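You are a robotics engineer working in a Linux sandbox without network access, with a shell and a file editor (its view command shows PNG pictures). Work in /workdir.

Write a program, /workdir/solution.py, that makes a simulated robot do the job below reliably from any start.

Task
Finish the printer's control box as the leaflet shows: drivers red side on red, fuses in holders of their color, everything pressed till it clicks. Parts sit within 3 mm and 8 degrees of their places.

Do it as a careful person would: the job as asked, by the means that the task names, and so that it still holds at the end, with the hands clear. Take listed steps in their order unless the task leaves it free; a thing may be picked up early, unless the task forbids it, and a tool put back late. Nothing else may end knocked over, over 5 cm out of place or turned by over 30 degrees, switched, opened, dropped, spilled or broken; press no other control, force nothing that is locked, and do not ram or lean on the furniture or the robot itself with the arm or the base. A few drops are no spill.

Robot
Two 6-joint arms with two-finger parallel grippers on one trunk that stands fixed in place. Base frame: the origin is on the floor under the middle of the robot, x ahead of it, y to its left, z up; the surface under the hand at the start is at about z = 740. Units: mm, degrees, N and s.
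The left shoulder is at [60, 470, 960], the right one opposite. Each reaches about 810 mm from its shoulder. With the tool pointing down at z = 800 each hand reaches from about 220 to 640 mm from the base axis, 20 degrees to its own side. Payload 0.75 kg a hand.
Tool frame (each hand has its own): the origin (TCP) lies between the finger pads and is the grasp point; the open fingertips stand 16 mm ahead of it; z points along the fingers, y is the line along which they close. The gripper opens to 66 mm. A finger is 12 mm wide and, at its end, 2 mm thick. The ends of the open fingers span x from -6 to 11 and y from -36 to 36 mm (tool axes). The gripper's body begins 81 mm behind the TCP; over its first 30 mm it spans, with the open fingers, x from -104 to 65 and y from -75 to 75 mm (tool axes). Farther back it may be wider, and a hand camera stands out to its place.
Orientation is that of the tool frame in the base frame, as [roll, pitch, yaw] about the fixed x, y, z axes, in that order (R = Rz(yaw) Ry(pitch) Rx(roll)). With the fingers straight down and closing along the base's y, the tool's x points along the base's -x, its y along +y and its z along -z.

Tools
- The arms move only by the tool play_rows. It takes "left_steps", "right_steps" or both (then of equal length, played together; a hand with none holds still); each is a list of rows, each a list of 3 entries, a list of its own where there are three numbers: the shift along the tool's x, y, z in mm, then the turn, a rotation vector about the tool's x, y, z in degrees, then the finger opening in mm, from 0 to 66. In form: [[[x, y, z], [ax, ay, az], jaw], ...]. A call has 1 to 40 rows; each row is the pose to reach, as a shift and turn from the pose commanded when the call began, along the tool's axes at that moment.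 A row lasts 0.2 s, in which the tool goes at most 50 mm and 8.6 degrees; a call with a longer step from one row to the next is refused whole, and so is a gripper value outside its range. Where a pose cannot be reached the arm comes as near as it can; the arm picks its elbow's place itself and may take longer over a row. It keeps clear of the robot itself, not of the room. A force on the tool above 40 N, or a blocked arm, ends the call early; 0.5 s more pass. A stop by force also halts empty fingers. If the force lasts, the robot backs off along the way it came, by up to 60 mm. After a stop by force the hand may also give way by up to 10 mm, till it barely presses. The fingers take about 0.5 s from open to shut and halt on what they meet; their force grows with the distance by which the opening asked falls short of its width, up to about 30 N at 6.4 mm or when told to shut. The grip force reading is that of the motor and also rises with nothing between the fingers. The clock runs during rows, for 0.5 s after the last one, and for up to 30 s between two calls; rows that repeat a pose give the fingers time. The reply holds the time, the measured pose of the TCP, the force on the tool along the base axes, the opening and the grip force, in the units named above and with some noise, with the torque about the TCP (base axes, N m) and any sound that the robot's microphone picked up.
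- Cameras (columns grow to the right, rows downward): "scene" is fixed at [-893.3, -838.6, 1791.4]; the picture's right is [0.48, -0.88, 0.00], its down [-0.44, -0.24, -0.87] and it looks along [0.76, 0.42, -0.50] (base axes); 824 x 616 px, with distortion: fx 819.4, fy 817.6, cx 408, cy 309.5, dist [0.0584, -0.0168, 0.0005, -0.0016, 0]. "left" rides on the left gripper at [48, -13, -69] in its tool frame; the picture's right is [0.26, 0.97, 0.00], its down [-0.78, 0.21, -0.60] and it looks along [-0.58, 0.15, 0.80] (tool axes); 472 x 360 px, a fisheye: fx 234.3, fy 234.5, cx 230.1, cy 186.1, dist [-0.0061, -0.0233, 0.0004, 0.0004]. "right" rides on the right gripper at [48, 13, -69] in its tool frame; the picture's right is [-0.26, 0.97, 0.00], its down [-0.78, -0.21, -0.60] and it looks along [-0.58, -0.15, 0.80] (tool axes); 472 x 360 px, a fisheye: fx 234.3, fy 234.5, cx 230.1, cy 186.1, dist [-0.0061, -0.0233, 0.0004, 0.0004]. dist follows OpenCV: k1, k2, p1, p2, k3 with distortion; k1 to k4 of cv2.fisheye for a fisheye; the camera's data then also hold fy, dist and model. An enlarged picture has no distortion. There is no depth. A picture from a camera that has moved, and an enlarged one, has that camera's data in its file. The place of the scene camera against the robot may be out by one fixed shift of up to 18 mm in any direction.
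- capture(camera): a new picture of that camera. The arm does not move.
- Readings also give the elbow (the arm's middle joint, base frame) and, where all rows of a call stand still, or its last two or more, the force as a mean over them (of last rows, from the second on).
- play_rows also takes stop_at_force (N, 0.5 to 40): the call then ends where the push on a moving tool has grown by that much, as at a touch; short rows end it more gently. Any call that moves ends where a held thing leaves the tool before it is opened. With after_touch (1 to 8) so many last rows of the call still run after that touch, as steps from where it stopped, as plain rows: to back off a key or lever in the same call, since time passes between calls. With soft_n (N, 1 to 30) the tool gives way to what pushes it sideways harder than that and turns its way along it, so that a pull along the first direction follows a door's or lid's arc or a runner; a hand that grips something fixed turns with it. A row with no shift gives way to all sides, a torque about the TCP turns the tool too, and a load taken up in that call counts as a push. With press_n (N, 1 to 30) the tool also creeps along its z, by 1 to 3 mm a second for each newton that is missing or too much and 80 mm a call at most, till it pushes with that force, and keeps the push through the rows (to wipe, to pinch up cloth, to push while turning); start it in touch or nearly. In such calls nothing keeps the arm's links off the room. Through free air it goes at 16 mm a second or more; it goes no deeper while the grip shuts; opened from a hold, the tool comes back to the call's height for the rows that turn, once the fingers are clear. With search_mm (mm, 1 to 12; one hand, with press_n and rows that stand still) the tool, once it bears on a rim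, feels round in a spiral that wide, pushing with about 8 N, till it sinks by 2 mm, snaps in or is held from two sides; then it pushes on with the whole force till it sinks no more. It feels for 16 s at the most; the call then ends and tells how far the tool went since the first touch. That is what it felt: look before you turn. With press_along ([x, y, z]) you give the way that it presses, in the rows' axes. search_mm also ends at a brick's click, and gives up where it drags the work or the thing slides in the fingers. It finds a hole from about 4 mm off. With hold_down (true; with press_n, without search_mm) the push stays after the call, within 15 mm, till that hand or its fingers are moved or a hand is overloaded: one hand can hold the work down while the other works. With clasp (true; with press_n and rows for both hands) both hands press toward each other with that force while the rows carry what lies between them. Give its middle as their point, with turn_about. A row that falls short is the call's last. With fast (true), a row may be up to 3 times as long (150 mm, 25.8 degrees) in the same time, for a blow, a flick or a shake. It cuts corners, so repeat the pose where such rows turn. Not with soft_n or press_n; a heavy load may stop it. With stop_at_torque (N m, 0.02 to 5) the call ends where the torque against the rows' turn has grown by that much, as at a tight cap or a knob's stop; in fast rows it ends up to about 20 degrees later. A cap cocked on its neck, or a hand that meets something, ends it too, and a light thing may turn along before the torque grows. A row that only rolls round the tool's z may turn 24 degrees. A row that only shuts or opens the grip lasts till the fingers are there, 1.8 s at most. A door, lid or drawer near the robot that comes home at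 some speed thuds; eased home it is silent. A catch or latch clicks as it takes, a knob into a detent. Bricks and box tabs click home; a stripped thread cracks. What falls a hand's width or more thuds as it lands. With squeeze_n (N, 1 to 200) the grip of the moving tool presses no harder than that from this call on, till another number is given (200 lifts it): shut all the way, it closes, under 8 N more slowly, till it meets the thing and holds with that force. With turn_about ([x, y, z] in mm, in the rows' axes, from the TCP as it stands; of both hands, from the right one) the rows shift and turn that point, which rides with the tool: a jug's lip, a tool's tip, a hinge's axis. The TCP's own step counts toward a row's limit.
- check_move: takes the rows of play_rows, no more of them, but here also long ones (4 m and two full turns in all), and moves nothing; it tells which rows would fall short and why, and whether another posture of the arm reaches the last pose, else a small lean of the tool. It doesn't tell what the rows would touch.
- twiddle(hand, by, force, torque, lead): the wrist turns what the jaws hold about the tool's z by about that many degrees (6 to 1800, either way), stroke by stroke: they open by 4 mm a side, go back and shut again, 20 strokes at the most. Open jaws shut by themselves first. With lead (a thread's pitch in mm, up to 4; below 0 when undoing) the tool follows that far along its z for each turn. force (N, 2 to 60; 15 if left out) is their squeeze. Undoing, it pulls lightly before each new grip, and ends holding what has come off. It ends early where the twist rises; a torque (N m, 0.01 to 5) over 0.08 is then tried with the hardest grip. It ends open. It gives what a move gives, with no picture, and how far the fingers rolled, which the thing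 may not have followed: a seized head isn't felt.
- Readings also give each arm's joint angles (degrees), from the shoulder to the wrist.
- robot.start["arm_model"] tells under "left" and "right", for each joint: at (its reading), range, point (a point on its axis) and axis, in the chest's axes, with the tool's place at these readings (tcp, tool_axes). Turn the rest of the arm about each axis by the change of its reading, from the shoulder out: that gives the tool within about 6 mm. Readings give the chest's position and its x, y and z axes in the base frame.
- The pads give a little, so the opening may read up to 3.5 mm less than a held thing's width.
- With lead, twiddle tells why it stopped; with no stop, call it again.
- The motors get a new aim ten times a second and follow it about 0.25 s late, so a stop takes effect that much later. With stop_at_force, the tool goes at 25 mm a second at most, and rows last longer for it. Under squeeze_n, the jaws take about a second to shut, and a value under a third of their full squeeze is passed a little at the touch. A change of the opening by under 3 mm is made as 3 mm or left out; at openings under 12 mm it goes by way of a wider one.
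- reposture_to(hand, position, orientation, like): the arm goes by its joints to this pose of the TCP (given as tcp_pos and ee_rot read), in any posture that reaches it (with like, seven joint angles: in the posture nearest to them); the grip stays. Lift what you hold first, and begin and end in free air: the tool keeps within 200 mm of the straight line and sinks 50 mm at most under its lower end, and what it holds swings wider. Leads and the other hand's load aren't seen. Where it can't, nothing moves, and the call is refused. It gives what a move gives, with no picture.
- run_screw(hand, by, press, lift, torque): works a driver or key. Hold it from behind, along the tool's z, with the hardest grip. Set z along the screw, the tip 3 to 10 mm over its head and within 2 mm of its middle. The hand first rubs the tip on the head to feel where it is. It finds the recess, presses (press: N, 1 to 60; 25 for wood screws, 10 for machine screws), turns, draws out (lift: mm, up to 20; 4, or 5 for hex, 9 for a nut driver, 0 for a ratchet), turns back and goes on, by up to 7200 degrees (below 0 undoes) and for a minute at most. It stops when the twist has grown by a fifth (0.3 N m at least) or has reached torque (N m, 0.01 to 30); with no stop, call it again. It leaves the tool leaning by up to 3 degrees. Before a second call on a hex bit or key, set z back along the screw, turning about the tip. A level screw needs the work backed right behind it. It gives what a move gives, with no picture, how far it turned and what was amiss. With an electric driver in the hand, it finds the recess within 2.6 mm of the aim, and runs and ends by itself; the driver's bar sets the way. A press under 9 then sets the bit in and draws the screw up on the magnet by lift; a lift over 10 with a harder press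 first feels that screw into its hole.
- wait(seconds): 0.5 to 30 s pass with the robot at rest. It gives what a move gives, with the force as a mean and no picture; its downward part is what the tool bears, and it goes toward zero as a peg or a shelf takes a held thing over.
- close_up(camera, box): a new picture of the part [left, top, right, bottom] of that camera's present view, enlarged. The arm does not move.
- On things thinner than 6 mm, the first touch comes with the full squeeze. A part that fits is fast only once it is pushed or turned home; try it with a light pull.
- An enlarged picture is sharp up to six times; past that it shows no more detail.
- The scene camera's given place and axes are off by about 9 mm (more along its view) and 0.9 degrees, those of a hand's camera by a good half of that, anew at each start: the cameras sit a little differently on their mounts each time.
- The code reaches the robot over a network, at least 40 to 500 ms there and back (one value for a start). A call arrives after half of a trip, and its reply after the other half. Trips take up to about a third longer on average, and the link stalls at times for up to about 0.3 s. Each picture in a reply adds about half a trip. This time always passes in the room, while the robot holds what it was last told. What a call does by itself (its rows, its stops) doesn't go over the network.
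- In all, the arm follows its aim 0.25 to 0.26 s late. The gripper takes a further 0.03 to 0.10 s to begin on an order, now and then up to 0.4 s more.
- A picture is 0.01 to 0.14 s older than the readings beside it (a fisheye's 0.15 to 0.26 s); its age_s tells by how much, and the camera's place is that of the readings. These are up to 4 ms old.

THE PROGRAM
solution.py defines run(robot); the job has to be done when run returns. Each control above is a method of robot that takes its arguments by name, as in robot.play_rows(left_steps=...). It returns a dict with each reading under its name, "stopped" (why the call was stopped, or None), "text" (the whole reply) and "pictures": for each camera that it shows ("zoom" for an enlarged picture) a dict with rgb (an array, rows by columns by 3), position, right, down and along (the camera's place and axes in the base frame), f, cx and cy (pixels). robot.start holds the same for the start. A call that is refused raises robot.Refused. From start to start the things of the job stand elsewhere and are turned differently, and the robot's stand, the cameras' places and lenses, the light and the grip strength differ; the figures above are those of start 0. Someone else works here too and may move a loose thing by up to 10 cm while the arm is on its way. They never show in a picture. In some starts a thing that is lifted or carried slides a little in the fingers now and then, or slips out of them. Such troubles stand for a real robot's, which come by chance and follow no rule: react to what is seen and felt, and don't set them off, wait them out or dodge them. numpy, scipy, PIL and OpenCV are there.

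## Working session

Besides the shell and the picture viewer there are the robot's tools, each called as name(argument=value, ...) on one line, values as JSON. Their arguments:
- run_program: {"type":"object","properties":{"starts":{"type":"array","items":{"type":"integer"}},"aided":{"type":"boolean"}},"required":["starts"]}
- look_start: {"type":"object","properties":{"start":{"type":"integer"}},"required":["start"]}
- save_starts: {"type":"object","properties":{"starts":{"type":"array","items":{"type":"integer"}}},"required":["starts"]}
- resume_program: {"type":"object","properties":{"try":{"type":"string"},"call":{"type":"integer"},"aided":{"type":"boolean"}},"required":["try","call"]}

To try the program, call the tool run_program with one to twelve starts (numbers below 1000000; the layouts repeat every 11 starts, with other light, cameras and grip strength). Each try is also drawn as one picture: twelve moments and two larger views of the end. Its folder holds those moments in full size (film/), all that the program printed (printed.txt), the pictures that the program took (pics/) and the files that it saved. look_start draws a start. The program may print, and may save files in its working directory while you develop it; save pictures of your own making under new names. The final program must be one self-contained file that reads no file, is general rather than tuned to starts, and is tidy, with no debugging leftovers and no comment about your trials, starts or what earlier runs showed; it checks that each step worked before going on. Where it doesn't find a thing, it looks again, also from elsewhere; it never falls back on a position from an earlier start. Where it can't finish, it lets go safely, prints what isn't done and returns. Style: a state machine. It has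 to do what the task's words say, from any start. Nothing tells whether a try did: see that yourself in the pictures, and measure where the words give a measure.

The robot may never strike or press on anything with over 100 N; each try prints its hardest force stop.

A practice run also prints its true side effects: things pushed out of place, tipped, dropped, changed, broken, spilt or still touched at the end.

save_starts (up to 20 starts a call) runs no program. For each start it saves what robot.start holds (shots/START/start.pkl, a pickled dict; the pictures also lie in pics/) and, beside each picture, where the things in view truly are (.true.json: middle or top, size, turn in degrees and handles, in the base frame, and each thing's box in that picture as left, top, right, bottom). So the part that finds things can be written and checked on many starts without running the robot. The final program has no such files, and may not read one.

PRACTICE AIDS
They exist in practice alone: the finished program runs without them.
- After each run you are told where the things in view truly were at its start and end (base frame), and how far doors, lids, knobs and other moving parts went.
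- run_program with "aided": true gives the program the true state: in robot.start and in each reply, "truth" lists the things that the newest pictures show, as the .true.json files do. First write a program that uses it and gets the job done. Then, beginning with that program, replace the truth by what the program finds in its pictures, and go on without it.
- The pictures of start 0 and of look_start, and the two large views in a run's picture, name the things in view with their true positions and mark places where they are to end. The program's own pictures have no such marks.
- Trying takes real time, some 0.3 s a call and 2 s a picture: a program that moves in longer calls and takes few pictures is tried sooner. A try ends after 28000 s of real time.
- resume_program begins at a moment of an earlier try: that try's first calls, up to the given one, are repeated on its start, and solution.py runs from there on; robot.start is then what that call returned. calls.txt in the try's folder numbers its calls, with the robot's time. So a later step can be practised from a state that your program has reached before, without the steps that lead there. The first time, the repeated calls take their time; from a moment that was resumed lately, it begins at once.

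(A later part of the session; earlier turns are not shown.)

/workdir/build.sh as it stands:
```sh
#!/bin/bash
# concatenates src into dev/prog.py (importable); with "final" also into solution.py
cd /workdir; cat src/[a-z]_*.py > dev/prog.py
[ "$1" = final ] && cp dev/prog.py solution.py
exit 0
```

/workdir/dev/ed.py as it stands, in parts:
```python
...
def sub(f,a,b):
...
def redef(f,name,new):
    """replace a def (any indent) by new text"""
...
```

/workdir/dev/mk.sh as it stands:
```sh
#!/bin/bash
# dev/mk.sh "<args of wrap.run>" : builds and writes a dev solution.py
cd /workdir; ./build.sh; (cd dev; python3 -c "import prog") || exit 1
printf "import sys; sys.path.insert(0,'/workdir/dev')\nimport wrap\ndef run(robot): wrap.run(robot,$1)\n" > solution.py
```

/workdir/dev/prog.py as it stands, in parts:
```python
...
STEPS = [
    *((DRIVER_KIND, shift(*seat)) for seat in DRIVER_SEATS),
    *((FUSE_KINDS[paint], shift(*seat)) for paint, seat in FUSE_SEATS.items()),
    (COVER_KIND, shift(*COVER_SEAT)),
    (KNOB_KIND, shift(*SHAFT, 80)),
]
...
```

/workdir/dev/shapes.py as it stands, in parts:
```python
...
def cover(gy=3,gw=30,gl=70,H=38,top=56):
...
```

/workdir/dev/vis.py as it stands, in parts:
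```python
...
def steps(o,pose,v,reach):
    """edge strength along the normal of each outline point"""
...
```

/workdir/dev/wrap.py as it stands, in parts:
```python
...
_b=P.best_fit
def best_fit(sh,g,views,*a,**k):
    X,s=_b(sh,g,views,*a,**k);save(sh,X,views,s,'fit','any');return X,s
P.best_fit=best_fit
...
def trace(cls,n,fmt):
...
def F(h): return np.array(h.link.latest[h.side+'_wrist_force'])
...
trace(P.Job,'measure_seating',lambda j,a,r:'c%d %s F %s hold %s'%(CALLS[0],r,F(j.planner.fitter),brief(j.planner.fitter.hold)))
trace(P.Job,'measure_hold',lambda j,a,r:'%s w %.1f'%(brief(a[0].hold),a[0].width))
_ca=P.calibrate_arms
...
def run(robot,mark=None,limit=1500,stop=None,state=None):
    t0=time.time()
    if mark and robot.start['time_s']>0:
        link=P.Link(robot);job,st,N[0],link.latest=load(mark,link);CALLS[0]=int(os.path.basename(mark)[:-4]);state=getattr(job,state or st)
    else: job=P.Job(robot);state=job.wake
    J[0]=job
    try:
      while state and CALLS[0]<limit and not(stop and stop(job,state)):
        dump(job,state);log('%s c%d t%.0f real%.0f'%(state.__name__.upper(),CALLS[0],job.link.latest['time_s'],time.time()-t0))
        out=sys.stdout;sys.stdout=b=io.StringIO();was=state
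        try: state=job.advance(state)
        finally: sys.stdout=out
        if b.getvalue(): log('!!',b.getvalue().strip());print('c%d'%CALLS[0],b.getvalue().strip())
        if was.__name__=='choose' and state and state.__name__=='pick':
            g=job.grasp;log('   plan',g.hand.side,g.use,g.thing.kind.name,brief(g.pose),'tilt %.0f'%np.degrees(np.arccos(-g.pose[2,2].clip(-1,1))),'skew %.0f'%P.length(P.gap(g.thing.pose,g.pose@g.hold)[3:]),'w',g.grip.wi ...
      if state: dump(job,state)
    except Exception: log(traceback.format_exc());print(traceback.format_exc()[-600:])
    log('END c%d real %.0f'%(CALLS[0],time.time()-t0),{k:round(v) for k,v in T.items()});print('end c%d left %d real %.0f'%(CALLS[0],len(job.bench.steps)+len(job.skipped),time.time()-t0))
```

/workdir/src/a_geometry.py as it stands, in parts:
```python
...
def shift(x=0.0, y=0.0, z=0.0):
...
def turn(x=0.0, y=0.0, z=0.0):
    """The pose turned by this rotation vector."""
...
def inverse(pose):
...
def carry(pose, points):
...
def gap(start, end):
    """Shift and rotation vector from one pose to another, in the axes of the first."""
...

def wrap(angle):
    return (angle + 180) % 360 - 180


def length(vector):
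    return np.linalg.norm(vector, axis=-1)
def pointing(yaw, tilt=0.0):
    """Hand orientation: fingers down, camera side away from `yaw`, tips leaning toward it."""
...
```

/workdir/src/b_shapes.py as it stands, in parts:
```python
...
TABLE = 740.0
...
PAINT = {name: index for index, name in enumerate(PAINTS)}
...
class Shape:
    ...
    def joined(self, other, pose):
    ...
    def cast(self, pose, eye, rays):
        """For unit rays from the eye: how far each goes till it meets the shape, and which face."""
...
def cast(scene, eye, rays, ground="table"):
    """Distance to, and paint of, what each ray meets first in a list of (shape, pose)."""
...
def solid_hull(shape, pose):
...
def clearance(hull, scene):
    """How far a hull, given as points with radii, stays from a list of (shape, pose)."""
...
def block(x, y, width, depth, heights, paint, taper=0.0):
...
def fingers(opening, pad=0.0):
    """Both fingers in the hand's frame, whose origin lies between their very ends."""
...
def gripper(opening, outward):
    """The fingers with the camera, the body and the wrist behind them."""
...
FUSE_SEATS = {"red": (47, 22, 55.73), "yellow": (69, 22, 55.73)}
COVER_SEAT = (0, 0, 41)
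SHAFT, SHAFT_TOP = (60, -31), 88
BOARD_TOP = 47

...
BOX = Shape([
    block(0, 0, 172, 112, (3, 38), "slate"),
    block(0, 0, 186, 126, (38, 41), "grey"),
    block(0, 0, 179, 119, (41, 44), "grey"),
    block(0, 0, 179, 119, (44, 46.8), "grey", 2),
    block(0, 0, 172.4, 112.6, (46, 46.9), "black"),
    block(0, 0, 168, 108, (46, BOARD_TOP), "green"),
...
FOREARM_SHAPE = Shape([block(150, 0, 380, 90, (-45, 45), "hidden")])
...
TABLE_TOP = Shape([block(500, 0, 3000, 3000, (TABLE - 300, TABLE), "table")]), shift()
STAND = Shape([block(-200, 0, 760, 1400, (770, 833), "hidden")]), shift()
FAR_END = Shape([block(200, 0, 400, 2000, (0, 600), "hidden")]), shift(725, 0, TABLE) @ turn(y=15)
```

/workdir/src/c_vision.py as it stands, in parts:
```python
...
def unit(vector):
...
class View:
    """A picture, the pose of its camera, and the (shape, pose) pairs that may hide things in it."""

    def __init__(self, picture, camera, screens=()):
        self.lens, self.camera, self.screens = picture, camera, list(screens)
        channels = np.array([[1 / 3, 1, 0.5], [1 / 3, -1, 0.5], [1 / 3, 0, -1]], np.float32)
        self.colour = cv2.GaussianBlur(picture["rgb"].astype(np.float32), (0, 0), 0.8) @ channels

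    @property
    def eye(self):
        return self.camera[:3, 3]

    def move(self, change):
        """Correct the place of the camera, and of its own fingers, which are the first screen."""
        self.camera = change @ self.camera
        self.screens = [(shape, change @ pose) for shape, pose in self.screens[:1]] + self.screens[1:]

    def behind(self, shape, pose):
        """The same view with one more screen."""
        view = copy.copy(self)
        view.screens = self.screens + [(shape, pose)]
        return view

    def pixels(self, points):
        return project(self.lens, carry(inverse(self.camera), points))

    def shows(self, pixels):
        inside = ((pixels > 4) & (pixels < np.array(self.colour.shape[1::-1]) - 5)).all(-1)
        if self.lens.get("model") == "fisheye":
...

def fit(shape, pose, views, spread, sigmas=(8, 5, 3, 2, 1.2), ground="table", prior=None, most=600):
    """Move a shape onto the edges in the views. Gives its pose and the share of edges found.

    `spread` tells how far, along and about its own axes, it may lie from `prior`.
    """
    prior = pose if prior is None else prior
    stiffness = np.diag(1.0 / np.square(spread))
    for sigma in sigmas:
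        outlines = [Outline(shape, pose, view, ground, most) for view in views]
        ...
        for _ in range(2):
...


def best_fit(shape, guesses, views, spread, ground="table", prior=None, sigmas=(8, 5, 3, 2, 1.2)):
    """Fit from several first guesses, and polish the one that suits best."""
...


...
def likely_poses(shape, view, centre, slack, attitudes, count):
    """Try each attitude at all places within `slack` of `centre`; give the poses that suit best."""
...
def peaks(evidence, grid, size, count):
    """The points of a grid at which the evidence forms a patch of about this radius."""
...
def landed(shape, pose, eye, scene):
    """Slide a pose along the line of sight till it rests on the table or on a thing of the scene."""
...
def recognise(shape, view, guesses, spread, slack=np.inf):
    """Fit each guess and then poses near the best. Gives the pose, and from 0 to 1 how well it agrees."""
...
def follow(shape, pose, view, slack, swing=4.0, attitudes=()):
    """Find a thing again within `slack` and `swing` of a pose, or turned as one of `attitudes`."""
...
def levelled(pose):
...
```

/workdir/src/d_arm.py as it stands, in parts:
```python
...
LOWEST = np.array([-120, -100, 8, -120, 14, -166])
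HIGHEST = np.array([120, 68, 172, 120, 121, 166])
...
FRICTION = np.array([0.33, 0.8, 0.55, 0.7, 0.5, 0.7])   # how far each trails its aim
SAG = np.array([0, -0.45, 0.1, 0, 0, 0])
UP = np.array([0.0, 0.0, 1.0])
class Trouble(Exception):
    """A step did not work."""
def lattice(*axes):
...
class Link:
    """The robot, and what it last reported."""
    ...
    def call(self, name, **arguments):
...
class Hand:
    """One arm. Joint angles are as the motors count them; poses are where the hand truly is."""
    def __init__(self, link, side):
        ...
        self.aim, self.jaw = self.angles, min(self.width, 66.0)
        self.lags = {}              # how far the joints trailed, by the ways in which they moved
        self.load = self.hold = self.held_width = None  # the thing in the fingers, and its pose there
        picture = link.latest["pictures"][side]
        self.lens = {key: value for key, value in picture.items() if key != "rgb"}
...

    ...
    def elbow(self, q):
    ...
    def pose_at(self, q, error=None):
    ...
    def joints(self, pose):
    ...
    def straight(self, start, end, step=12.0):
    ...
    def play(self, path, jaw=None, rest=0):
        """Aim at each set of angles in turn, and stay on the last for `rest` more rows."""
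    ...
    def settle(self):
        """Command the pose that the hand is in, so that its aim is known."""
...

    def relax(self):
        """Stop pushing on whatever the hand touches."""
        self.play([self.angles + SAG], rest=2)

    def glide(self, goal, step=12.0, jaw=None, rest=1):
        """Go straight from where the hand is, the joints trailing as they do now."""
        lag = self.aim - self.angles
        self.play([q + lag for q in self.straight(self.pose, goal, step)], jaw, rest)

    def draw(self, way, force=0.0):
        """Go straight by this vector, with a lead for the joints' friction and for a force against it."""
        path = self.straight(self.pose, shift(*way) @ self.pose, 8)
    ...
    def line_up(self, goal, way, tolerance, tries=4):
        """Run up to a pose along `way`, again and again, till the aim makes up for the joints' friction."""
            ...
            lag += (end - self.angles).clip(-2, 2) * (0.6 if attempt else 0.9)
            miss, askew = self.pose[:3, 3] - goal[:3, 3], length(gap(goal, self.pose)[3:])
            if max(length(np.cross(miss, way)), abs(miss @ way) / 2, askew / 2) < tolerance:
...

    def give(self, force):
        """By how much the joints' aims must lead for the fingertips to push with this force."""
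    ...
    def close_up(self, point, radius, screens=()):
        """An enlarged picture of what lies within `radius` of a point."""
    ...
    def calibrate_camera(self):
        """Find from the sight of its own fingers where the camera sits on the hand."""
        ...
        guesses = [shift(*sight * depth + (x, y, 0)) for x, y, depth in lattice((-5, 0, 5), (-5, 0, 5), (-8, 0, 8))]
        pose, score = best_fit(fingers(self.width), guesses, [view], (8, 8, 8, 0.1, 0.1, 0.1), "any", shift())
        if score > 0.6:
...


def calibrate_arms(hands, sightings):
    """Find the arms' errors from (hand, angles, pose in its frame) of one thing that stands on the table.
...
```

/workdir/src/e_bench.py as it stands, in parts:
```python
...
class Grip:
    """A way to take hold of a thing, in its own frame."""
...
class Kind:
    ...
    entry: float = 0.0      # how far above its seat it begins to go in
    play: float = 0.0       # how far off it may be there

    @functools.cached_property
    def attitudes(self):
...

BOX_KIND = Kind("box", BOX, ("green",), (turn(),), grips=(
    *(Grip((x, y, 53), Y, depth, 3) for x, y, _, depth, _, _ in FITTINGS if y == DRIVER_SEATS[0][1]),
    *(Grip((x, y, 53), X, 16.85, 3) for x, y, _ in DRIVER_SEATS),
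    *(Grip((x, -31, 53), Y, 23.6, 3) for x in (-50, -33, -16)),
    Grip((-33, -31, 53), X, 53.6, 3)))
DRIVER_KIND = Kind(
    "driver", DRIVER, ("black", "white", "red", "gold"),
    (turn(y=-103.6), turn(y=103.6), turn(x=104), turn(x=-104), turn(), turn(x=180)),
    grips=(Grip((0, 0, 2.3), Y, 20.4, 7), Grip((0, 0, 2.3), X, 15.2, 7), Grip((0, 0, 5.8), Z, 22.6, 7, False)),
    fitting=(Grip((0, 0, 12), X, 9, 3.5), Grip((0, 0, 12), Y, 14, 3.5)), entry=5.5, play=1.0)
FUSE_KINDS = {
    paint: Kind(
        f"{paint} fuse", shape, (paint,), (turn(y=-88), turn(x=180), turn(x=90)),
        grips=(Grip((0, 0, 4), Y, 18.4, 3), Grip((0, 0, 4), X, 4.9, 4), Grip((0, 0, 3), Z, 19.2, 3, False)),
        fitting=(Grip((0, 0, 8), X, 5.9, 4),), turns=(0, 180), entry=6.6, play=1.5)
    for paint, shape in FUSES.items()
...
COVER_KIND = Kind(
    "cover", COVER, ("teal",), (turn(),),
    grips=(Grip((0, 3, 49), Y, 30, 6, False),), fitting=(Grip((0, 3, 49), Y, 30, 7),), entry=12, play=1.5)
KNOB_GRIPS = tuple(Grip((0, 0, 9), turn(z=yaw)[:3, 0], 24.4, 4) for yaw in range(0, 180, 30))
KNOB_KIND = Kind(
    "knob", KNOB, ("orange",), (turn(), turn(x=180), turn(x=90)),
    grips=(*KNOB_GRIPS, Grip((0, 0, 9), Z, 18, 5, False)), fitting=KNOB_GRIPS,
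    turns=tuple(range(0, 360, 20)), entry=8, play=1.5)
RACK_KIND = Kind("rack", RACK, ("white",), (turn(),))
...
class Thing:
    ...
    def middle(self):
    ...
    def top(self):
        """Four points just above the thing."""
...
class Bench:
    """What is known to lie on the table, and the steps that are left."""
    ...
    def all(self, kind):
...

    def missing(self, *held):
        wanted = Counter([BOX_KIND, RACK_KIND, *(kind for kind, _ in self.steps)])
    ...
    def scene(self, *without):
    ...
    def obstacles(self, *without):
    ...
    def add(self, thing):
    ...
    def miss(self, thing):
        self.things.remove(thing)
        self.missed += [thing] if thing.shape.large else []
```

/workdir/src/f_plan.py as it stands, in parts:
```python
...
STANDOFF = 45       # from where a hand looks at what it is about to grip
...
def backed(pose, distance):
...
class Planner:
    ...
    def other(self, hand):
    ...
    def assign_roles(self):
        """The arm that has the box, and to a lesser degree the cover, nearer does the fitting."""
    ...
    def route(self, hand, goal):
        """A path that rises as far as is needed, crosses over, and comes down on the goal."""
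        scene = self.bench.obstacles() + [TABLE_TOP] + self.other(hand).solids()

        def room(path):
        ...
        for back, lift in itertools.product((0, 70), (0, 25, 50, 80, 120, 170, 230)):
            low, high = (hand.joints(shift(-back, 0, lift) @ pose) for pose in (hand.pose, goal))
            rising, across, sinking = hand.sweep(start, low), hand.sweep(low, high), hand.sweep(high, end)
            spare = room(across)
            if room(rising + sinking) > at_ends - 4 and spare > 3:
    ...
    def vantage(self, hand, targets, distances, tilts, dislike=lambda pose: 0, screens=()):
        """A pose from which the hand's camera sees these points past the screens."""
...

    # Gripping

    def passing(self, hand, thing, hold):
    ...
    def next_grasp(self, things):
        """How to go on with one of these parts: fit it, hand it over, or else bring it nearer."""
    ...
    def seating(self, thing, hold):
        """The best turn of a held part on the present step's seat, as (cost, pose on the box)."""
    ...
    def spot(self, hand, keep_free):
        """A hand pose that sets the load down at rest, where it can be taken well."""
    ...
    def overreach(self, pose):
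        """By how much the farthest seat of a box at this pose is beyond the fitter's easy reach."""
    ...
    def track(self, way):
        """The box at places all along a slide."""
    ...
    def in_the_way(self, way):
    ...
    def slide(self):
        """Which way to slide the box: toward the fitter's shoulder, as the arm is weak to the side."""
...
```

```bash
cd /workdir; cp -r src src_031; cd dev; python3 - <<'E'
from ed import *
sub('a_geometry.py','''def wrap(angle):
    return (angle + 180) % 360 - 180


''','')
sub('b_shapes.py','''    block(0, 0, 172, 112, (3, 38), "slate"),
    block(0, 0, 186, 126, (38, 41), "grey"),
    block(0, 0, 179, 119, (41, 44), "grey"),
    block(0, 0, 179, 119, (44, 46.8), "grey", 2),
''','''    block(0, 0, 140, 80, (0, 5), "hidden"),
    block(0, 0, 174, 114, (5, 38), "slate"),
    block(0, 0, 186, 126, (38, 40), "grey"),
    block(0, 0, 179, 119, (40, 44.5), "grey"),
    block(0, 0, 179, 119, (44.5, 46.8), "grey", 2.5),
''')
sub('b_shapes.py','COVER_SEAT = (0, 0, 41)','COVER_SEAT = (0, 0, 40)')
redef('c_vision.py','best_fit','''
def best_fit(shape, prior, guesses, views, spread):
    """Fit closely from the expected pose and coarsely from other guesses, and polish what suits best."""
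    starts = [(prior, (3, 2, 1.2)), *((guess, (10, 6, 3.5, 2, 1.2)) for guess in guesses)]
    tried = [fit(shape, start, views, spread, sigmas, "any", prior, 250) for start, sigmas in starts]
    return fit(shape, max(tried, key=lambda one: one[1])[0], views, spread, (2, 1.2, 1.2), "any", prior, 1500)
''')
sub('c_vision.py','def fit(shape, pose, views, spread, sigmas=(8, 5, 3, 2, 1.2), ground','def fit(shape, pose, views, spread, sigmas, ground')
sub('d_arm.py','best_fit(fingers(self.width), guesses, [view], (8, 8, 8, 0.1, 0.1, 0.1), "any", shift())','best_fit(fingers(self.width), shift(), guesses, [view], (8, 8, 8, 0.1, 0.1, 0.1))')
sub('d_arm.py','''        self.lags = {}              # how far the joints trailed, by the ways in which they moved
''','''        self.lags = {}              # how far the joints trailed, by the ways in which they moved
        self.slack = SAG            # how far they trailed when the hand last came to rest in free air
''')
redef('d_arm.py','solids','''
    def solids(self, q=None, without=()):
        q = self.angles if q is None else q
        pose = self.pose_at(q)
        load = [(self.load.shape, pose @ self.hold)] if self.load not in (None, *without) else []
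        return [(gripper(round(self.width), self.outward), pose), (FOREARM_SHAPE, self.elbow(q)), *load]
''')
redef('d_arm.py','relax','''
    def relax(self):
        """Stop pushing on whatever the hand touches."""
        self.play([self.angles + self.slack], rest=2)

    def push(self, start, down, aside=0 * UP):
        """From the angles at which the hand touched, press down and to one side with these forces."""
        sideways = self.give(aside)
        sideways += np.tanh(sideways / 0.1) * FRICTION * (1, 0, 0, 1, 1, 0)
        self.play([start + self.slack + self.give(-down * UP) + sideways], rest=3)
''')
redef('d_arm.py','glide','''
    def glide(self, goal, step=5.0):
        """Go on straight from where the hand is. Joints that have no way to go are held still."""
        moving = np.abs(self.joints(goal) - self.angles) > 0.2
        lag = np.where(moving, self.aim - self.angles, self.slack * (0, 1, 1, 0, 1, 0))
        self.play([q + lag for q in self.straight(self.pose, goal, step)], rest=2)
''')
sub('d_arm.py','''            miss, askew = self.pose''','''            self.slack = self.aim - self.angles
            miss, askew = self.pose''')
sub('e_bench.py','''    play: float = 0.0       # how far off it may be there
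''','''    play: float = 0.0       # how far off it may be there
    snug: float = 0.0       # how far above its seat the catch begins to resist
''')
sub('e_bench.py','entry=5.5, play=1.0)','entry=5.5, play=1.0, snug=1.2)')
sub('e_bench.py','entry=6.6, play=1.5)','entry=6.6, play=1.3, snug=4.2)')
sub('e_bench.py','''    grips=(Grip((0, 3, 49), Y, 30, 6, False),), fitting=(Grip((0, 3, 49), Y, 30, 7),), entry=12, play=1.5)''','''    grips=(Grip((0, 3, 49), Y, 30, 6, False),), fitting=(Grip((0, 3, 49), Y, 30, 7),),
    entry=12, play=1.5, snug=4)''')
sub('e_bench.py','entry=8, play=1.5)','entry=8, play=1.3, snug=4)')
sub('f_plan.py','''            low, high = (hand.joints(shift(-back, 0, lift) @ pose) for pose in (hand.pose, goal))
''','''            low, high = (hand.joints(shift(-back, 0, lift) @ pose) for pose in (hand.pose, goal))
            low, high = np.clip((low, high), np.min((start, end, LOWEST), 0), np.max((start, end, HIGHEST), 0))
''')
E
grep -n "wrap(" ../src/*.py
cat > ../src/g_job.py <<'E'
# ---------------------------------------------------------------------------------------------
# The job, as a state machine: each state is a method that does one step and names the next
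# ---------------------------------------------------------------------------------------------

SEEN = 0.44         # the least agreement at which a model counts as found in a picture
LOOSE = (3, 3, 3, 5, 5, 5)                  # how far a fit may stray, along and about each axis
FLAT = (1.5, 1.5, 0.1, 0.05, 0.05, 0.7)     # the same for a thing that can only slide
TROUBLES_A_STEP = 12
TABLE_GRID = lattice(np.arange(205, 740, 2.5), np.arange(-620, 620, 2.5), [0]).reshape(496, -1, 3)
DECK_GRID = lattice(np.arange(-96, 96, 1.5), np.arange(-66, 66, 1.5), [0]).reshape(88, -1, 3)
LOOKOUTS = [(480, 60, 15), (290, 60, 0), (300, 330, 0), (520, 330, 15)]    # x, y to the arm's side, tilt


class Job:
    def __init__(self, robot):
        self.link = Link(robot)
        self.hands = Hand(self.link, "left"), Hand(self.link, "right")
        self.bench = Bench()
        self.planner = Planner(self.bench, self.hands)
        self.calibrated = False
        self.clue = None        # where a thing was last seen that is now missed
        self.grasp = None       # the grasp under way
        self.slide = None       # by how much the box is to be slid
        self.seat = None        # where on the box the part in the fitter's hand belongs
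        self.troubles = 0       # since the last step was done
        self.retries = 0        # with the same part in hand
        self.skipped = []

    def run(self):
        state = self.wake
        while state:
            state = self.advance(state)
        undone = [kind.name for kind, _ in self.skipped + self.bench.steps]
        print(f"Not fitted: {', '.join(undone)}." if undone else "The control box is finished.")

    def advance(self, state):
        try:
            return state()
        except Trouble as trouble:
            print(f"{state.__name__}: {trouble}")
            self.troubles += 1
            self.planner.unrest = 0.1 + 0.4 * self.troubles
            if self.troubles < 2 * TROUBLES_A_STEP:
                return self.recover
            return self.finish if self.troubles < 2 * TROUBLES_A_STEP + 5 else None

    # Moving about

    @property
    def holder(self):
        """The hand that carries something."""
        return next((hand for hand in (self.planner.fitter, self.planner.helper) if hand.load), None)

    def go(self, hand, goal, jaw=None):
        if goal is None:
            raise Trouble(f"no place for the {hand.side} hand")
        hand.play(self.planner.route(hand, goal), jaw, rest=3)

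    def park(self, hand):
        if length(hand.pose[:3, 3] - hand.home[:3, 3]) > 40:
            self.go(hand, hand.home, None if hand.load else 66)

    def go_alone(self, hand, goal, jaw=None):
        self.park(self.planner.other(hand))
        self.go(hand, goal, jaw)

    def close_on(self, hand, goal, grip):
        """Go in from a little way back and shut the fingers; they must meet what was expected."""
        hand.line_up(backed(goal, 20), goal[:3, 2], 0.9)
        hand.glide(goal)
        if gap(hand.pose, goal)[2] > 1:
            hand.glide(goal)
        hand.grip(0)
        if not 0.75 * grip.width - 1 < hand.width < 1.15 * grip.width + 2:
            raise Trouble(f"the {hand.side} hand closed to {hand.width:.1f} mm, not {grip.width:.1f} mm")

    def let_go(self, hand, spare=13):
        """Open the fingers clear of what they hold, and draw the hand back."""
        hand.load = None
        hand.grip(hand.width + spare)
        hand.draw(-STANDOFF * hand.pose[:3, 2])

    # Looking

    def screens(self, hand, *without):
        return self.bench.scene(*without) + [STAND, FAR_END] + self.planner.other(hand).solids(without=without)

    def missing(self):
        return self.bench.missing(*{hand.load for hand in self.hands if hand.load})

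    def identify(self, view, thing, slack):
        """The best pose at rest for a thing near its present one, and how well that agrees."""
        shape, below = thing.shape, self.bench.scene(thing)
        spread = LOOSE if self.calibrated else np.multiply(LOOSE, (4, 4, 4, 1, 1, 1))
        guesses = likely_poses(shape, view, thing.middle, slack, thing.kind.attitudes, 4 if shape.large else 8)
        guesses = [landed(shape, guess, view.eye, [] if thing.kind is BOX_KIND else below) for guess in guesses]
        pose, score = recognise(shape, view, guesses, spread)
        if shape.large:
            return recognise(shape, view, [pose, pose @ turn(z=180)], spread)
        return pose, score * (clearance(solid_hull(shape, pose), below + [TABLE_TOP]) > -4.5)

    def examine(self, hand, thing):
        """Take a close look at a likely place, and note the thing if it is there."""
        size = thing.shape.radius
        view = hand.close_up(thing.middle, 1.3 * size + 12, self.screens(hand))
        thing.pose, score = self.identify(view, thing, 0.4 * size + 6)
        if score > SEEN:
            self.bench.add(thing)

    def scan_table(self, hand, kinds):
        """Take an overview, and examine each patch that has the colours of something missing."""
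        overview = hand.overview()
        for kind in kinds:
            shape = self.bench.box_shape if kind is BOX_KIND else kind.shape
            grid = TABLE_GRID + (0, 0, TABLE + shape.middle[2])
            known = cast(self.screens(hand), overview.eye, unit(grid - overview.eye).reshape(-1, 3))[0] < 900
            bare = cv2.dilate(known.reshape(grid.shape[:2]).astype(np.uint8), np.ones((5, 5))) == 0
            evidence = overview.evidence(grid)[[PAINT[paint] for paint in self.bench.paints(kind)]].max(0)
            evidence *= (bare | (kind is COVER_KIND)) & (length(grid - overview.eye) < 400 + 2 * shape.radius)
            for point in peaks(evidence, grid, shape.radius, 1 if shape.large else 4 if kind is DRIVER_KIND else 2):
                if kind not in self.missing():
                    break
                thing, viewer = Thing(kind, shift(*point - shape.middle), shape), hand
                if shape.large:
                    rough = likely_poses(shape, overview, point, 0.7 * shape.radius, kind.attitudes, 1)[0]
                    thing.pose = landed(shape, rough, overview.eye, [])
                    viewer, pose = next(self.lookouts_on(thing.top))
                    self.go_alone(viewer, pose, 66)
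                self.examine(viewer, thing)

    def scan_box(self, hand, kinds):
        """Look for small parts that have fallen into the box or onto it."""
        box = self.bench.box
        view = self.inspect(hand, box).behind(box.shape, box.pose)
        grid = carry(box.pose, DECK_GRID + (0, 0, self.bench.deck + 7))
        for kind in kinds:
            evidence = view.evidence(grid)[[PAINT[paint] for paint in kind.paints]].max(0)
            for point in peaks(evidence, grid, kind.shape.radius, 5):
                if kind in self.missing():
                    self.examine(hand, Thing(kind, shift(*point - kind.shape.middle), kind.shape))

    def lookouts(self, hand):
        return [shift(x, y * hand.outward, TABLE + 250) @ pointing(0, tilt) for x, y, tilt in LOOKOUTS]

    def lookouts_on(self, targets):
        """For each hand, the nearer first, a pose from which it looks down on these points."""
        span = length(np.ptp(targets, axis=0))
        for hand in sorted(self.hands, key=lambda hand: (bool(hand.load), length(targets.mean(0) - hand.shoulder))):
            yield hand, self.planner.vantage(hand, targets, (140 + span, 220 + span), (-10, 45), lambda p: 8 * p[2, 2])

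    def search_plan(self, small):
        """(scan, hand, pose) for each look: where the thing was last, all over the table, then from other sides."""
        around, box = lattice((-35, 35), (-35, 35), [TABLE + 60]), self.bench.box
        if self.clue is not None:
            looks = [(self.scan_table, around + self.clue * (1, 1, 0))]
            if small and box:
                looks.insert(int(length((self.clue - box.middle)[:2]) > 100), (self.scan_box, box.top))
            for pair in zip(*(self.lookouts_on(targets) for _, targets in looks)):
                yield from ((scan, *lookout) for (scan, _), lookout in zip(looks, pair))
        yield from ((self.scan_table, hand, pose) for hand in self.hands[::-1] for pose in self.lookouts(hand))
        for point in lattice((620, 420, 270), (0, -230, 230, -450, 450), [0]):
            yield self.scan_table, *next(self.lookouts_on(around + point))

    def inspect(self, hand, thing, slack=10):
        """Measure anew where a thing lies. Gives the view."""
        view = hand.close_up(thing.middle, thing.shape.radius + slack + 3, self.screens(hand, thing))
        known, swing = (levelled(thing.pose), 0.5) if thing.kind is BOX_KIND else (thing.pose, 4)
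        pose, score = follow(thing.shape, known, view, slack, swing)
        if thing.shape.large and length(gap(known, pose)) < 6:
            score += 0.12
        if score < SEEN + 0.1 * (not thing.shape.large):
            pose, score = max((pose, score), self.identify(view, thing, slack), key=lambda found: found[1])
        if score < SEEN:
            self.bench.miss(thing)
            self.clue = thing.middle
            raise Trouble(f"the {thing.kind.name} is not where it was")
        thing.pose = pose
        return view

    def measure_hold(self, hand):
        """See how the load sits in the fingers."""
        shape, pose = hand.load.shape, hand.pose @ hand.hold
        view = hand.close_up(carry(pose, shape.middle), shape.radius + 9, self.screens(hand))
        swings = [hand.pose @ turn(y=pitch) @ turn(z=yaw) @ hand.hold
                  for pitch in range(-40, 41, 10) for yaw in (0, -15, 15)]
        pose, score = follow(shape, pose, view, 7, 4, () if shape.large else swings)
        if score > SEEN - 0.1:
            hand.hold = inverse(hand.pose) @ pose

    def sight_part(self, part):
        """Find the box in both hands' pictures, and then a small part in the two together."""
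        box = self.bench.box
        centre = (part.pose[:3, 3] + (box.pose @ self.seat)[:3, 3]) / 2
        views = [hand.close_up(centre, 75 if part.kind is KNOB_KIND else 48, self.screens(hand, box, part))
                 for hand in (self.planner.fitter, self.planner.helper)]
        seen = [follow(box.shape, levelled(box.pose), view.behind(part.shape, part.pose), 8, 0.5) for view in views]
        if min(score for _, score in seen) < SEEN - 0.12:
            raise Trouble("the box can't be made out")
        box.pose = seen[0][0]
        views[1].move(box.pose @ inverse(seen[1][0]))
        guesses = [shift(*aside) @ part.pose for aside in 2.5 * np.r_[np.eye(3), -np.eye(3)]]
        return best_fit(part.shape, part.pose, guesses, [view.behind(box.shape, box.pose) for view in views], LOOSE)

    def sight_cover(self, cover):
        """The cover hides most of the box, so the helper alone watches both, from where it saw all of the box."""
        helper, box = self.planner.helper, self.bench.box
        view = helper.close_up((cover.middle + box.middle) / 2, 140, self.screens(helper, box, cover))
        pose, score = follow(cover.shape, cover.pose, view, 8, 2)
        box.pose = fit(box.shape, box.pose, [view.behind(cover.shape, pose)], FLAT, (3, 2, 1.2, 1.2))[0]
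        return pose, score

    def measure_seating(self, part):
        """See where a part is that is held over its seat or stands on it. Gives its shift and turn from there."""
        fitter = self.planner.fitter
        if part is fitter.load:
            part.pose = fitter.pose @ fitter.hold
        pose, score = self.sight_cover(part) if part.kind is COVER_KIND else self.sight_part(part)
        if score < SEEN - 0.15:
            raise Trouble(f"the {part.kind.name} can't be made out")
        part.pose = pose
        if part is fitter.load:
            fitter.hold = inverse(fitter.pose) @ pose
        return gap(self.bench.box.pose @ self.seat, pose) * (1, 1, 1, 1, 1, part.kind is not KNOB_KIND)

    # States

    def wake(self):
        """Find out where the cameras sit on the hands."""
        for hand in self.hands:
            hand.settle()
        for hand in self.hands:
            for pose in self.lookouts(hand)[::-1]:
                self.go_alone(hand, pose, 66)
                if hand.calibrate_camera():
                    break
        return self.search

    def search(self):
        """Look for what is missing, the large things first."""
        small = [RACK_KIND, KNOB_KIND, *FUSE_KINDS.values(), DRIVER_KIND]
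        for group in ([BOX_KIND], [COVER_KIND], small) if self.calibrated else ([BOX_KIND],):
            for scan, hand, pose in self.search_plan(group is small):
                wanted = [kind for kind in group if kind in self.missing()]
                if set(wanted) <= {RACK_KIND}:
                    break
                if pose is not None and not hand.load:
                    self.go_alone(hand, pose, 66)
                    scan(hand, wanted)
        if self.bench.box and not self.calibrated:
            return self.calibrate
        if not self.bench.box or not self.parts():
            self.troubles += 3
            print(f"Not found: {', '.join(kind.name for kind in self.missing())}.")
        else:
            self.clue = None
        return self.choose

    def calibrate(self):
        """Look at the box from several sides with each hand, and learn from that how the arms err."""
        box, sightings, misfits = self.bench.box, [], []
        for hand in sorted(self.hands, key=lambda hand: length(box.middle - hand.shoulder)):
            visited, wanted = [], len(sightings) + 4

            def sameness(pose):
                return -min([length(hand.joints(pose) - q) for q in visited] + [110]) / 15

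            while len(sightings) < wanted and len(visited) < 7:
                self.go_alone(hand, self.planner.vantage(hand, box.top, (230, 400), (-10, 42), sameness), 66)
                visited.append(hand.angles)
                view = hand.close_up(box.middle, box.shape.radius + 30, self.screens(hand, box))
                pose, score = follow(box.shape, box.pose, view, 45)
                if score > SEEN - 0.05:
                    sightings.append((hand, hand.angles, inverse(hand.pose) @ pose))
                    box.pose, misfits = calibrate_arms(self.hands, sightings)
        agreed = Counter(sighting[0] for sighting, misfit in zip(sightings, misfits) if misfit < 5)
        self.calibrated = all(agreed[hand] >= 3 for hand in self.hands)
        if not self.calibrated:
            self.bench.miss(box)
            raise Trouble("the sightings of the box don't agree")
        return self.search

    def choose(self):
        """Decide how to go on."""
        bench = self.bench
        if bench.steps and self.troubles > TROUBLES_A_STEP:
            self.skipped.append(bench.steps.pop(0))
            self.troubles = 0
        if not bench.steps or (self.skipped and bench.steps[0][0] in (COVER_KIND, KNOB_KIND)):
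            return self.finish
        if not self.calibrated or not bench.box or not self.parts():
            return self.search
        if self.holder is None:
            self.retries = 0
            return self.plan
        self.retries += 1
        if self.holder.load in self.parts() and self.grasp.use != "move":
            if self.holder is self.planner.fitter and self.retries <= 3:
                return self.offer
            if self.holder is self.planner.helper and self.retries <= 1:
                return self.hand_over
        return self.set_down

    def parts(self):
        """The parts, lying or held, that would do for the present step."""
        things = self.bench.things + [hand.load for hand in self.hands if hand.load]
        return [thing for thing in things if thing.kind in [kind for kind, _ in self.bench.steps[:1]]]

    def plan(self):
        """Decide what to take hold of: the box if it is out of reach, what is in its way, or the next part."""
        planner, box, parts = self.planner, self.bench.box, self.parts()
        if self.grasp is None:
            planner.assign_roles()
        self.slide = planner.slide() if planner.overreach(box.pose) > 30 else None
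        if self.slide is None:
            self.grasp = planner.next_grasp(parts)
        elif blockers := planner.in_the_way(self.slide):
            options = [planner.grasp(hand, thing, "move") for hand in self.hands for thing in blockers]
            self.grasp = min(options, key=lambda option: option[0])[1]
        else:
            self.grasp = planner.grasp(planner.fitter, box, "pull", self.leverage)[1]
        if self.grasp is None:
            self.clue = parts[0].middle
            self.bench.miss(parts[0])
            raise Trouble(f"no way to get at the {parts[0].kind.name}")
        return self.pick

    def leverage(self, grasp):
        """A handle that is off the line through the box's middle would twist the box."""
        if grasp.use != "pull":
            return 0
        return abs(np.cross(grasp.pose[:3, 3] - grasp.thing.middle, unit(self.slide))[2]) / 6

    def pick(self):
        """Look at the thing from close by, and grip it."""
        hand, thing, use = self.grasp.hand, self.grasp.thing, self.grasp.use

        def detour(grasp):
            way = gap(hand.pose, backed(grasp.pose, STANDOFF))
            return min(length(way[:3]) / 10 + length(way[3:]) / 8, 4)

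        self.go_alone(hand, backed(self.grasp.pose, STANDOFF), self.grasp.opening)
        self.inspect(hand, thing)
        grasp = self.planner.grasp(hand, thing, use, lambda grasp: detour(grasp) + self.leverage(grasp))[1]
        if grasp is None:
            raise Trouble(f"the {thing.kind.name} can't be gripped as it lies")
        if detour(grasp) >= 4:
            self.go(hand, backed(grasp.pose, STANDOFF), grasp.opening)
        self.grasp, hand.jaw = grasp, grasp.opening
        self.close_on(hand, grasp.pose, grasp.grip)
        hold = inverse(hand.pose) @ grasp.pose @ grasp.hold
        hand.hold = shift(y=-carry(hold, grasp.grip.centre)[1]) @ hold
        if use == "pull":
            return self.pull
        self.bench.things.remove(thing)
        hand.load, hand.held_width = thing, hand.width
        hand.draw(35 * UP)
        self.measure_hold(hand)
        return {"fit": self.offer, "pass": self.hand_over, "move": self.set_down}[use]

    def pull(self):
        """Slide the box over the table."""
        hand, box = self.planner.fitter, self.bench.box
        hand.draw(self.slide, force=12)
        hand.relax()
        box.pose = hand.pose @ hand.hold
        self.let_go(hand, self.grasp.opening - hand.width)
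        self.inspect(hand, box, 25)
        return self.choose

    def set_down(self):
        """Put the load on a free spot, from where it can be taken well."""
        hand = self.holder
        thing = hand.load
        goal = self.planner.spot(hand, () if self.slide is None else self.planner.track(self.slide))
        self.go_alone(hand, None if goal is None else shift(z=35) @ goal)
        self.measure_hold(hand)
        goal = shift(z=TABLE - carry(goal @ hand.hold, thing.shape.corners)[:, 2].min()) @ goal
        hand.line_up(shift(z=12) @ goal, -UP, 2, 2)
        hand.glide(shift(z=-1.5) @ goal, 3)
        hand.relax()
        thing.pose = hand.pose @ hand.hold
        self.bench.add(thing)
        self.let_go(hand)
        return self.choose

    def hand_over(self):
        """The helper holds the part out, and the fitter takes it by its top."""
        fitter, helper = self.planner.fitter, self.planner.helper
        part, meeting = helper.load, self.planner.meeting(helper)
        if meeting is None:
            raise Trouble(f"the {part.kind.name} can't be handed over as it is held")
        giver, grip, on_part = meeting
        self.go_alone(helper, giver)
        self.go(fitter, backed(helper.pose @ helper.hold @ on_part, STANDOFF), grip.width + 9)
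        pose = helper.pose @ helper.hold
        view = fitter.close_up(carry(pose, part.shape.middle), part.shape.radius + 14, self.screens(fitter, part))
        pose, score = follow(part.shape, pose, view, 10)
        if score < SEEN - 0.1:
            raise Trouble(f"the fitter can't make out the {part.kind.name}")
        self.close_on(fitter, pose @ on_part, grip)
        hold = inverse(fitter.pose) @ pose
        fitter.load, fitter.held_width = part, fitter.width
        fitter.hold = shift(y=-carry(hold, grip.centre)[1]) @ hold
        self.let_go(helper, 10)
        self.measure_hold(fitter)
        self.retries = 0
        return self.offer

    def offer(self):
        """Bring the part over its seat, and the helper's camera beside it."""
        planner, box = self.planner, self.bench.box
        fitter, helper, part = planner.fitter, planner.helper, planner.fitter.load
        cost, self.seat = planner.seating(part, fitter.hold)
        if not np.isfinite(cost):
            raise Trouble(f"the {part.kind.name} can't reach its seat as it is held")
        seated = box.pose @ self.seat
        lift = max(SHAFT_TOP + 18 - self.seat[2, 3], 85 * part.shape.large)
        self.park(helper)
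        self.go(fitter, shift(z=lift) @ seated @ inverse(fitter.hold))
        self.go(helper, planner.watch(part, seated), 66)
        self.inspect(helper, box, 12)
        return self.align

    def align(self):
        """Line the part up just above its seat, and lower it in; lift it again if it doesn't go."""
        fitter, box, part = self.planner.fitter, self.bench.box, self.planner.fitter.load
        kind = part.kind
        if kind is COVER_KIND:
            self.measure_seating(part)
        for attempt in range(9):
            goal = box.pose @ shift(z=kind.entry + (3 if attempt else 11)) @ self.seat @ inverse(fitter.hold)
            fitter.line_up(goal, -UP, 0.6 * kind.play if attempt else 2.5)
            miss = self.measure_seating(part)
            off = length(miss[:2]) + np.radians(abs(miss[5])) * min(part.shape.radius, 60) * 0.5
            if off < 0.85 * kind.play and length(miss[3:5]) < 2.5 and miss[2] < kind.entry + 7 and self.enter(miss[2]):
                return self.press
        raise Trouble(f"the {kind.name} can't be lined up")

    def enter(self, height):
        """Lower the part by feel, and wiggle it if it catches on the rim. Tells whether it is in."""
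        fitter, box, part = self.planner.fitter, self.bench.box, self.planner.fitter.load
        snug = part.kind.snug
        fitter.glide(shift(z=snug - 1.2 - height) @ fitter.pose, 2)
        miss = self.measure_seating(part)
        if miss[2] > snug + 1 and length(miss[:2]) < 2 * part.kind.play:
            start, (x, y) = fitter.angles, (box.pose @ self.seat)[:3, :2].T
            floor = fitter.pose[2, 3] + snug - 0.3 - miss[2]
            for way in (-unit(miss[0] * x + miss[1] * y), x, -x, y, -y):
                fitter.push(start, 6, 1.5 * way)
                if fitter.pose[2, 3] < floor:
                    break
            fitter.relax()
            miss = self.measure_seating(part)
        if miss[2] < snug + 1.2 and length(miss[:2]) < part.kind.play + 0.5:
            return True
        fitter.draw(15 * UP)
        return False

    def press(self):
        """Press harder and harder till it clicks."""
        fitter, part = self.planner.fitter, self.planner.fitter.load
        self.link.sounds.clear()
        start = fitter.angles
        for force in (10, 16, 22, 28, 33):
            fitter.push(start, force)
            if self.link.sounds:
                break
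        fitter.relax()
        if not self.link.sounds:
            raise Trouble(f"the {part.kind.name} did not click")
        part.pose = fitter.pose @ fitter.hold
        return self.release

    def release(self):
        """Let go, and see that the part has stayed home; from then on it belongs to the box."""
        fitter, bench, part = self.planner.fitter, self.bench, self.planner.fitter.load
        self.link.sounds.clear()
        part.pose = bench.box.pose @ self.seat
        bench.add(part)
        self.let_go(fitter)
        height = self.measure_seating(part)[2]
        if height > (0.6 if self.link.sounds else 2):
            raise Trouble(f"the {part.kind.name} stands {height:.1f} mm above its seat")
        bench.fit(part, self.seat)
        self.troubles, self.planner.unrest = 0, 0.1
        return self.choose

    def recover(self):
        """After a trouble: see what the hands still hold, get them clear, and go on from there."""
        self.link.call("wait", seconds=1.0)
        for hand in self.hands:
            if hand.slipped:
                self.clue, hand.load = hand.pose[:3, 3], None
        if all(hand.load for hand in self.hands):
            self.planner.helper.load = None
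        for hand in self.hands:
            if hand.load is None and hand.jaw == 0:
                self.let_go(hand)
            elif hand.pose[2, 3] < TABLE + 130:
                hand.draw(30 * UP)
            hand.settle()
        if self.holder:
            self.measure_hold(self.holder)
        return self.choose

    def finish(self):
        """Put down what is still held, and take the hands away."""
        if self.holder:
            self.set_down()
        for hand in self.hands:
            self.park(hand)


def run(robot):
    Job(robot).run()
E
python3 - <<'E'
from ed import *
sub('f_plan.py','''    # Gripping
''','''    def watch(self, part, seated):
        """A pose from which the helper sees the fitter put a part on its seat: near, low and across."""
        fitter, helper, seat = self.fitter, self.helper, seated[:3, 3]
        low = fitter.joints(shift(z=part.kind.entry) @ seated @ inverse(fitter.hold))
        foot = carry(shift(z=4) @ seated, part.shape.points[part.shape.points[:, 2] < 4])
        foot = np.r_[foot, seat + lattice(*[(-45, -25, 25, 45)] * 2, [6])]
        own_sight = unit(seat - carry(fitter.pose_at(low), fitter.camera[:3, 3]))

        def dislike(pose):
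            sight = seat - carry(pose, helper.camera[:3, 3])
            along_row = abs(unit(sight * (1, 1, 0)) @ self.bench.box.pose[:3, 0]) - 0.72
            askance = 10 * abs(along_row) if part.shape.large else 25 * max(along_row, 0)
            parallax = 1 - abs(unit(sight) @ own_sight)
            return length(sight) / 80 - 4 * parallax + 8 * abs(unit(sight)[2] + 0.6) + askance

        screens = fitter.solids(without=[] if part.shape.large else [part]) + fitter.solids(low, [part])
        return self.vantage(helper, foot, (110 + 1.3 * part.shape.radius, 400), (20, 60), dislike, screens)

    # Gripping
''')
sub('f_plan.py','''        scene = self.bench.obstacles() + [TABLE_TOP] + self.other(hand).solids()
''','''        scene = self.bench.obstacles() + [TABLE_TOP] + self.other(hand).solids(without=[hand.load])
''')
sub('e_bench.py','''    def missing(self, *held):''','''    @property
    def closed(self):
        return all(kind is KNOB_KIND for kind, _ in self.steps)

    @property
    def deck(self):
        """The height of the face on which a thing comes to lie that falls on the box."""
        return COVER_TOP if self.closed else BOARD_TOP

    def paints(self, kind):
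        return COVER_KIND.paints if kind is BOX_KIND and self.closed else kind.paints

    def missing(self, *held):''')
sub('e_bench.py','''        self.missed += [thing] if thing.shape.large else []
''','''        self.missed += [thing] if thing.shape.large else []

    def fit(self, part, seat):
        """The present step is done with this part."""
        self.things.remove(part)
        self.steps.pop(0)
        self.box.shape = self.box_shape = self.box_shape.joined(part.shape, seat)
''')
sub('b_shapes.py','BOARD_TOP = 47','BOARD_TOP, COVER_TOP = 47, 78')
E
sed -i 's/def best_fit(sh,g,views,\*a,\*\*k):/def best_fit(sh,p,g,views,*a,**k):/; s/X,s=_b(sh,g,views/X,s=_b(sh,p,g,views/' wrap.py
sed -i "s/was.__name__=='choose'/was.__name__=='plan'/" wrap.py
python3 - <<'E'
s=open('wrap.py').read()
s=s.replace("trace(P.Job,'measure_hold'","trace(P.Hand,'push',lambda h,a,r:'%s %s z %.1f F %s'%(a[1],a[2] if len(a)>2 else '',h.pose[2,3],F(h)))\ntrace(P.Job,'measure_hold'")
s=s.replace("    else: job=P.Job(robot)","        for h in job.hands: h.__dict__.setdefault('slack',P.SAG)\n    else: job=P.Job(robot)")
open('wrap.py','w').write(s)
E
grep -n "joined" -A4 ../src/b_shapes.py | head; ls ../runs/031_start0/marks | sort -n | tail -5; tail -12 ../runs/031_start0/log.txt | cut -c1-150
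```

```text
73:    def joined(self, other, pose):
74-        return Shape(self.solids + [(carry(pose, rings), paint) for rings, paint in other.solids])
75-
76-    def distance(self, pose, points):
77-        """How far, at the least, each point lies outside the shape."""
390.pkl
404.pkl
413.pkl
415.pkl
426.pkl
   measure_seating c413 [-1.7 -0.8 -3.3  1.3  0.2  0.7] F [1.  0.8 5. ] hold (0.1 -1.3 41.5 | -178.3 -0.4 179.5)
RELEASE c413 t1033 real1739
CHOOSE c415 t1043 real1757
   plan right fit knob (314.3 -54.7 746.5 | -179.7 -1.6 -132.2) tilt 2 skew 0 w 24.4 38.4 slide None
PICK c415 t1043 real1757
   #154 c418 inspect KNOB 0.69 (313.6 -54.9 746.0 | -2.7 -2.4 78.5)
   line_up c422 right miss [-0.8  0.8 -1.3 -0.1 -0.1 -0.2]
   glide miss [ 0.8 -1.5 -0.1] dq [-1 -1  1 -1  1  0]
   close_on c424 right miss [ 0.3 -1.3 -0.2  0.  -0.   0.1] w 24.1 F [1.3 2.9 5.7]
   #155 c426 measure_hold KNOB 0.74 (311.0 -61.3 769.5 | -1.2 1.4 78.7)
   measure_hold (-1.0 -0.1 9.0 | -179.2 -2.3 149.7) w 24.1
END c426 real 1797 {'reposture_to': 11, 'play_rows': 1397, 'capture': 17, 'close_up': 174, 'wait': 7}
```

```bash
cd /workdir/dev; python3 - <<'E'
s=open('wrap.py').read()
s=s.replace("        for h in job.hands: h.__dict__.setdefault('slack',P.SAG)\n","""        for h in job.hands: h.__dict__.setdefault('slack',P.SAG)
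        sh=P.BOX
        for k,seat in P.STEPS[:8-len(job.bench.steps)]: sh=sh.joined(k.shape,seat)
        job.bench.box_shape=sh;job.bench.steps=P.STEPS[8-len(job.bench.steps):]
        if job.bench.box: job.bench.box.shape=sh
""")
open('wrap.py','w').write(s)
E
cd ..; dev/mk.sh "mark='/workdir/runs/031_start0/marks/415.pkl',state='choose',limit=470,stop=lambda j,s:j.troubles>0"; cat solution.py
```

```text
import sys; sys.path.insert(0,'/workdir/dev')
import wrap
def run(robot): wrap.run(robot,mark='/workdir/runs/031_start0/marks/415.pkl',state='choose',limit=470,stop=lambda j,s:j.troubles>0)
```

resume_program(try="031_start0", call=415)

```text
start 0: the program ran to its end; ended at 1134 s after 33 calls; force stops 0; side effects: none; picture: runs/035_start0/film.png
truly, at the start (base frame, mm): control box middle [620.0, -102.0, 784.0], turned 90.0 degrees; stepper driver middle [300.0, 68.0, 747.0], turned -118.0 degrees; stepper driver middle [480.0, 91.0, 747.0], turned 145.0 degrees; stepper driver middle [496.0, -108.0, 747.0], turned 156.0 degrees; stepper driver middle [422.0, -118.0, 747.0], turned -45.0 degrees; red fuse middle [593.0, 170.0, 743.0], turned -141.0 degrees; yellow fuse middle [495.0, 133.0, 743.0], turned -180.0 degrees; box cover middle [550.0, -367.0, 768.0], turned 28.0 degrees; menu knob middle [428.0, -229.0, 749.0], turned -43.0 degrees
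truly, at the end (base frame, mm): control box middle [432.0, -232.0, 784.0], turned 87.0 degrees; stepper driver middle [410.0, -238.0, 800.0], turned 88.0 degrees; stepper driver middle [409.0, -266.0, 800.0], turned 87.0 degrees; red fuse middle [413.0, -184.0, 798.0], turned 89.0 degrees; yellow fuse middle [414.0, -162.0, 798.0], turned 88.0 degrees; box cover middle [432.0, -232.0, 808.0], turned 87.0 degrees; menu knob middle [466.0, -173.0, 828.0], turned -99.0 degrees
end c448 left 0 real 185
```

```bash
cd /workdir; cut -c1-150 runs/035_start0/log.txt | head -70
```

```text
CHOOSE c415 t1043 real0
PLAN c415 t1043 real0
   plan right fit knob (314.3 -54.7 746.5 | -179.7 -1.6 -132.2) tilt 2 skew 0 w 24.4 38.4 slide None
PICK c415 t1043 real0
   #154 c418 inspect KNOB 0.69 (313.6 -55.4 745.6 | -2.6 -2.3 78.3)
   line_up c422 right miss [-0.5 -0.2 -0.   0.1  0.1  0.1]
   glide miss [ 0.4  0.7 -0.3] dq [ 1 -1  1  1 -1  2]
   close_on c424 right miss [ 0.5  1.1  0.1 -0.2 -0.   0.2] w 24.1 F [0.2 1.4 2. ]
   #155 c426 measure_hold KNOB 0.73 (309.6 -61.4 768.3 | -0.6 1.4 78.3)
   measure_hold (-1.4 -0.0 8.6 | -178.7 -2.0 149.6) w 24.1
OFFER c426 t1071 real43
   #156 c429 inspect BOX+ 0.54 (446.4 -233.2 740.4 | -0.2 0.0 87.5)
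ALIGN c429 t1084 real74
   line_up c430 right miss [-1.6 -0.5 -0.8  0.2 -0.5 -0.1]
   #157 c432 sight_part BOX+ 0.75 (446.0 -232.2 740.5 | -1.2 -0.1 87.4)
   #158 c432 sight_part BOX+ 0.54 (445.6 -233.6 741.1 | -0.3 0.1 87.5)
   #159 c432 fit KNOB 0.69 (481.0 -174.1 841.2 | -2.2 -1.7 68.3)
   measure_seating c432 [ 1.  -3.4 19.9 -1.1 -1.2  0. ] F [0.8 1.1 2.7] hold (-1.2 0.1 7.9 | 179.8 -0.6 148.9)
   line_up c433 right miss [ 0.6  0.   0.5 -0.2  0.1  0.2]
   #160 c435 sight_part BOX+ 0.74 (445.6 -232.0 740.3 | -1.0 -0.1 87.4)
   #161 c435 sight_part BOX+ 0.56 (446.1 -233.4 740.4 | 0.2 0.2 87.3)
   #162 c435 fit KNOB 0.56 (477.5 -174.1 831.5 | -2.4 -0.9 67.7)
   measure_seating c435 [-0.5 -0.  10.6 -1.5 -0.5  0. ] F [1.8 0.  1.8] hold (-1.4 -0.2 8.1 | 178.3 -0.2 148.4)
   glide miss [-0.8  0.1 -1.3] dq [ 0  0 -2  0  1  0]
   #163 c438 sight_part BOX+ 0.73 (445.6 -232.0 740.3 | -1.0 -0.1 87.4)
   #164 c438 sight_part BOX+ 0.55 (445.6 -233.4 740.6 | -0.3 -0.0 87.5)
   #165 c438 fit KNOB 0.61 (478.0 -173.3 824.9 | -1.2 -0.9 68.3)
   measure_seating c438 [ 0.3 -0.2  4.  -0.3 -0.5  0. ] F [1.2 0.3 2.5] hold (-1.6 0.0 8.2 | 179.5 -0.3 147.8)
PRESS c438 t1103 real129
   push 10  z 829.9 F [-1.8 -2.3  8.8]
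   push 16  z 829.7 F [ 0.3 -0.6 15.5]
   c441 heard snap
   push 22  z 828.7 F [ 1.3  1.1 21.7]
RELEASE c442 t1113 real155
   #166 c446 sight_part BOX+ 0.75 (445.9 -231.9 740.2 | -1.1 -0.1 87.4)
   #167 c446 sight_part BOX+ 0.55 (446.2 -233.6 741.1 | 0.1 0.2 87.4)
   #168 c446 fit KNOB 0.50 (478.7 -173.6 819.9 | -1.2 0.5 67.8)
   measure_seating c446 [ 0.1 -0.6 -0.9 -0.2  1.   0. ] F [ 0.7  0.5 -3.1] hold (-1.6 0.0 8.2 | 179.5 -0.3 147.8)
CHOOSE c446 t1117 real167
FINISH c446 t1117 real167
END c448 real 185 {'play_rows': 143, 'close_up': 17}
```

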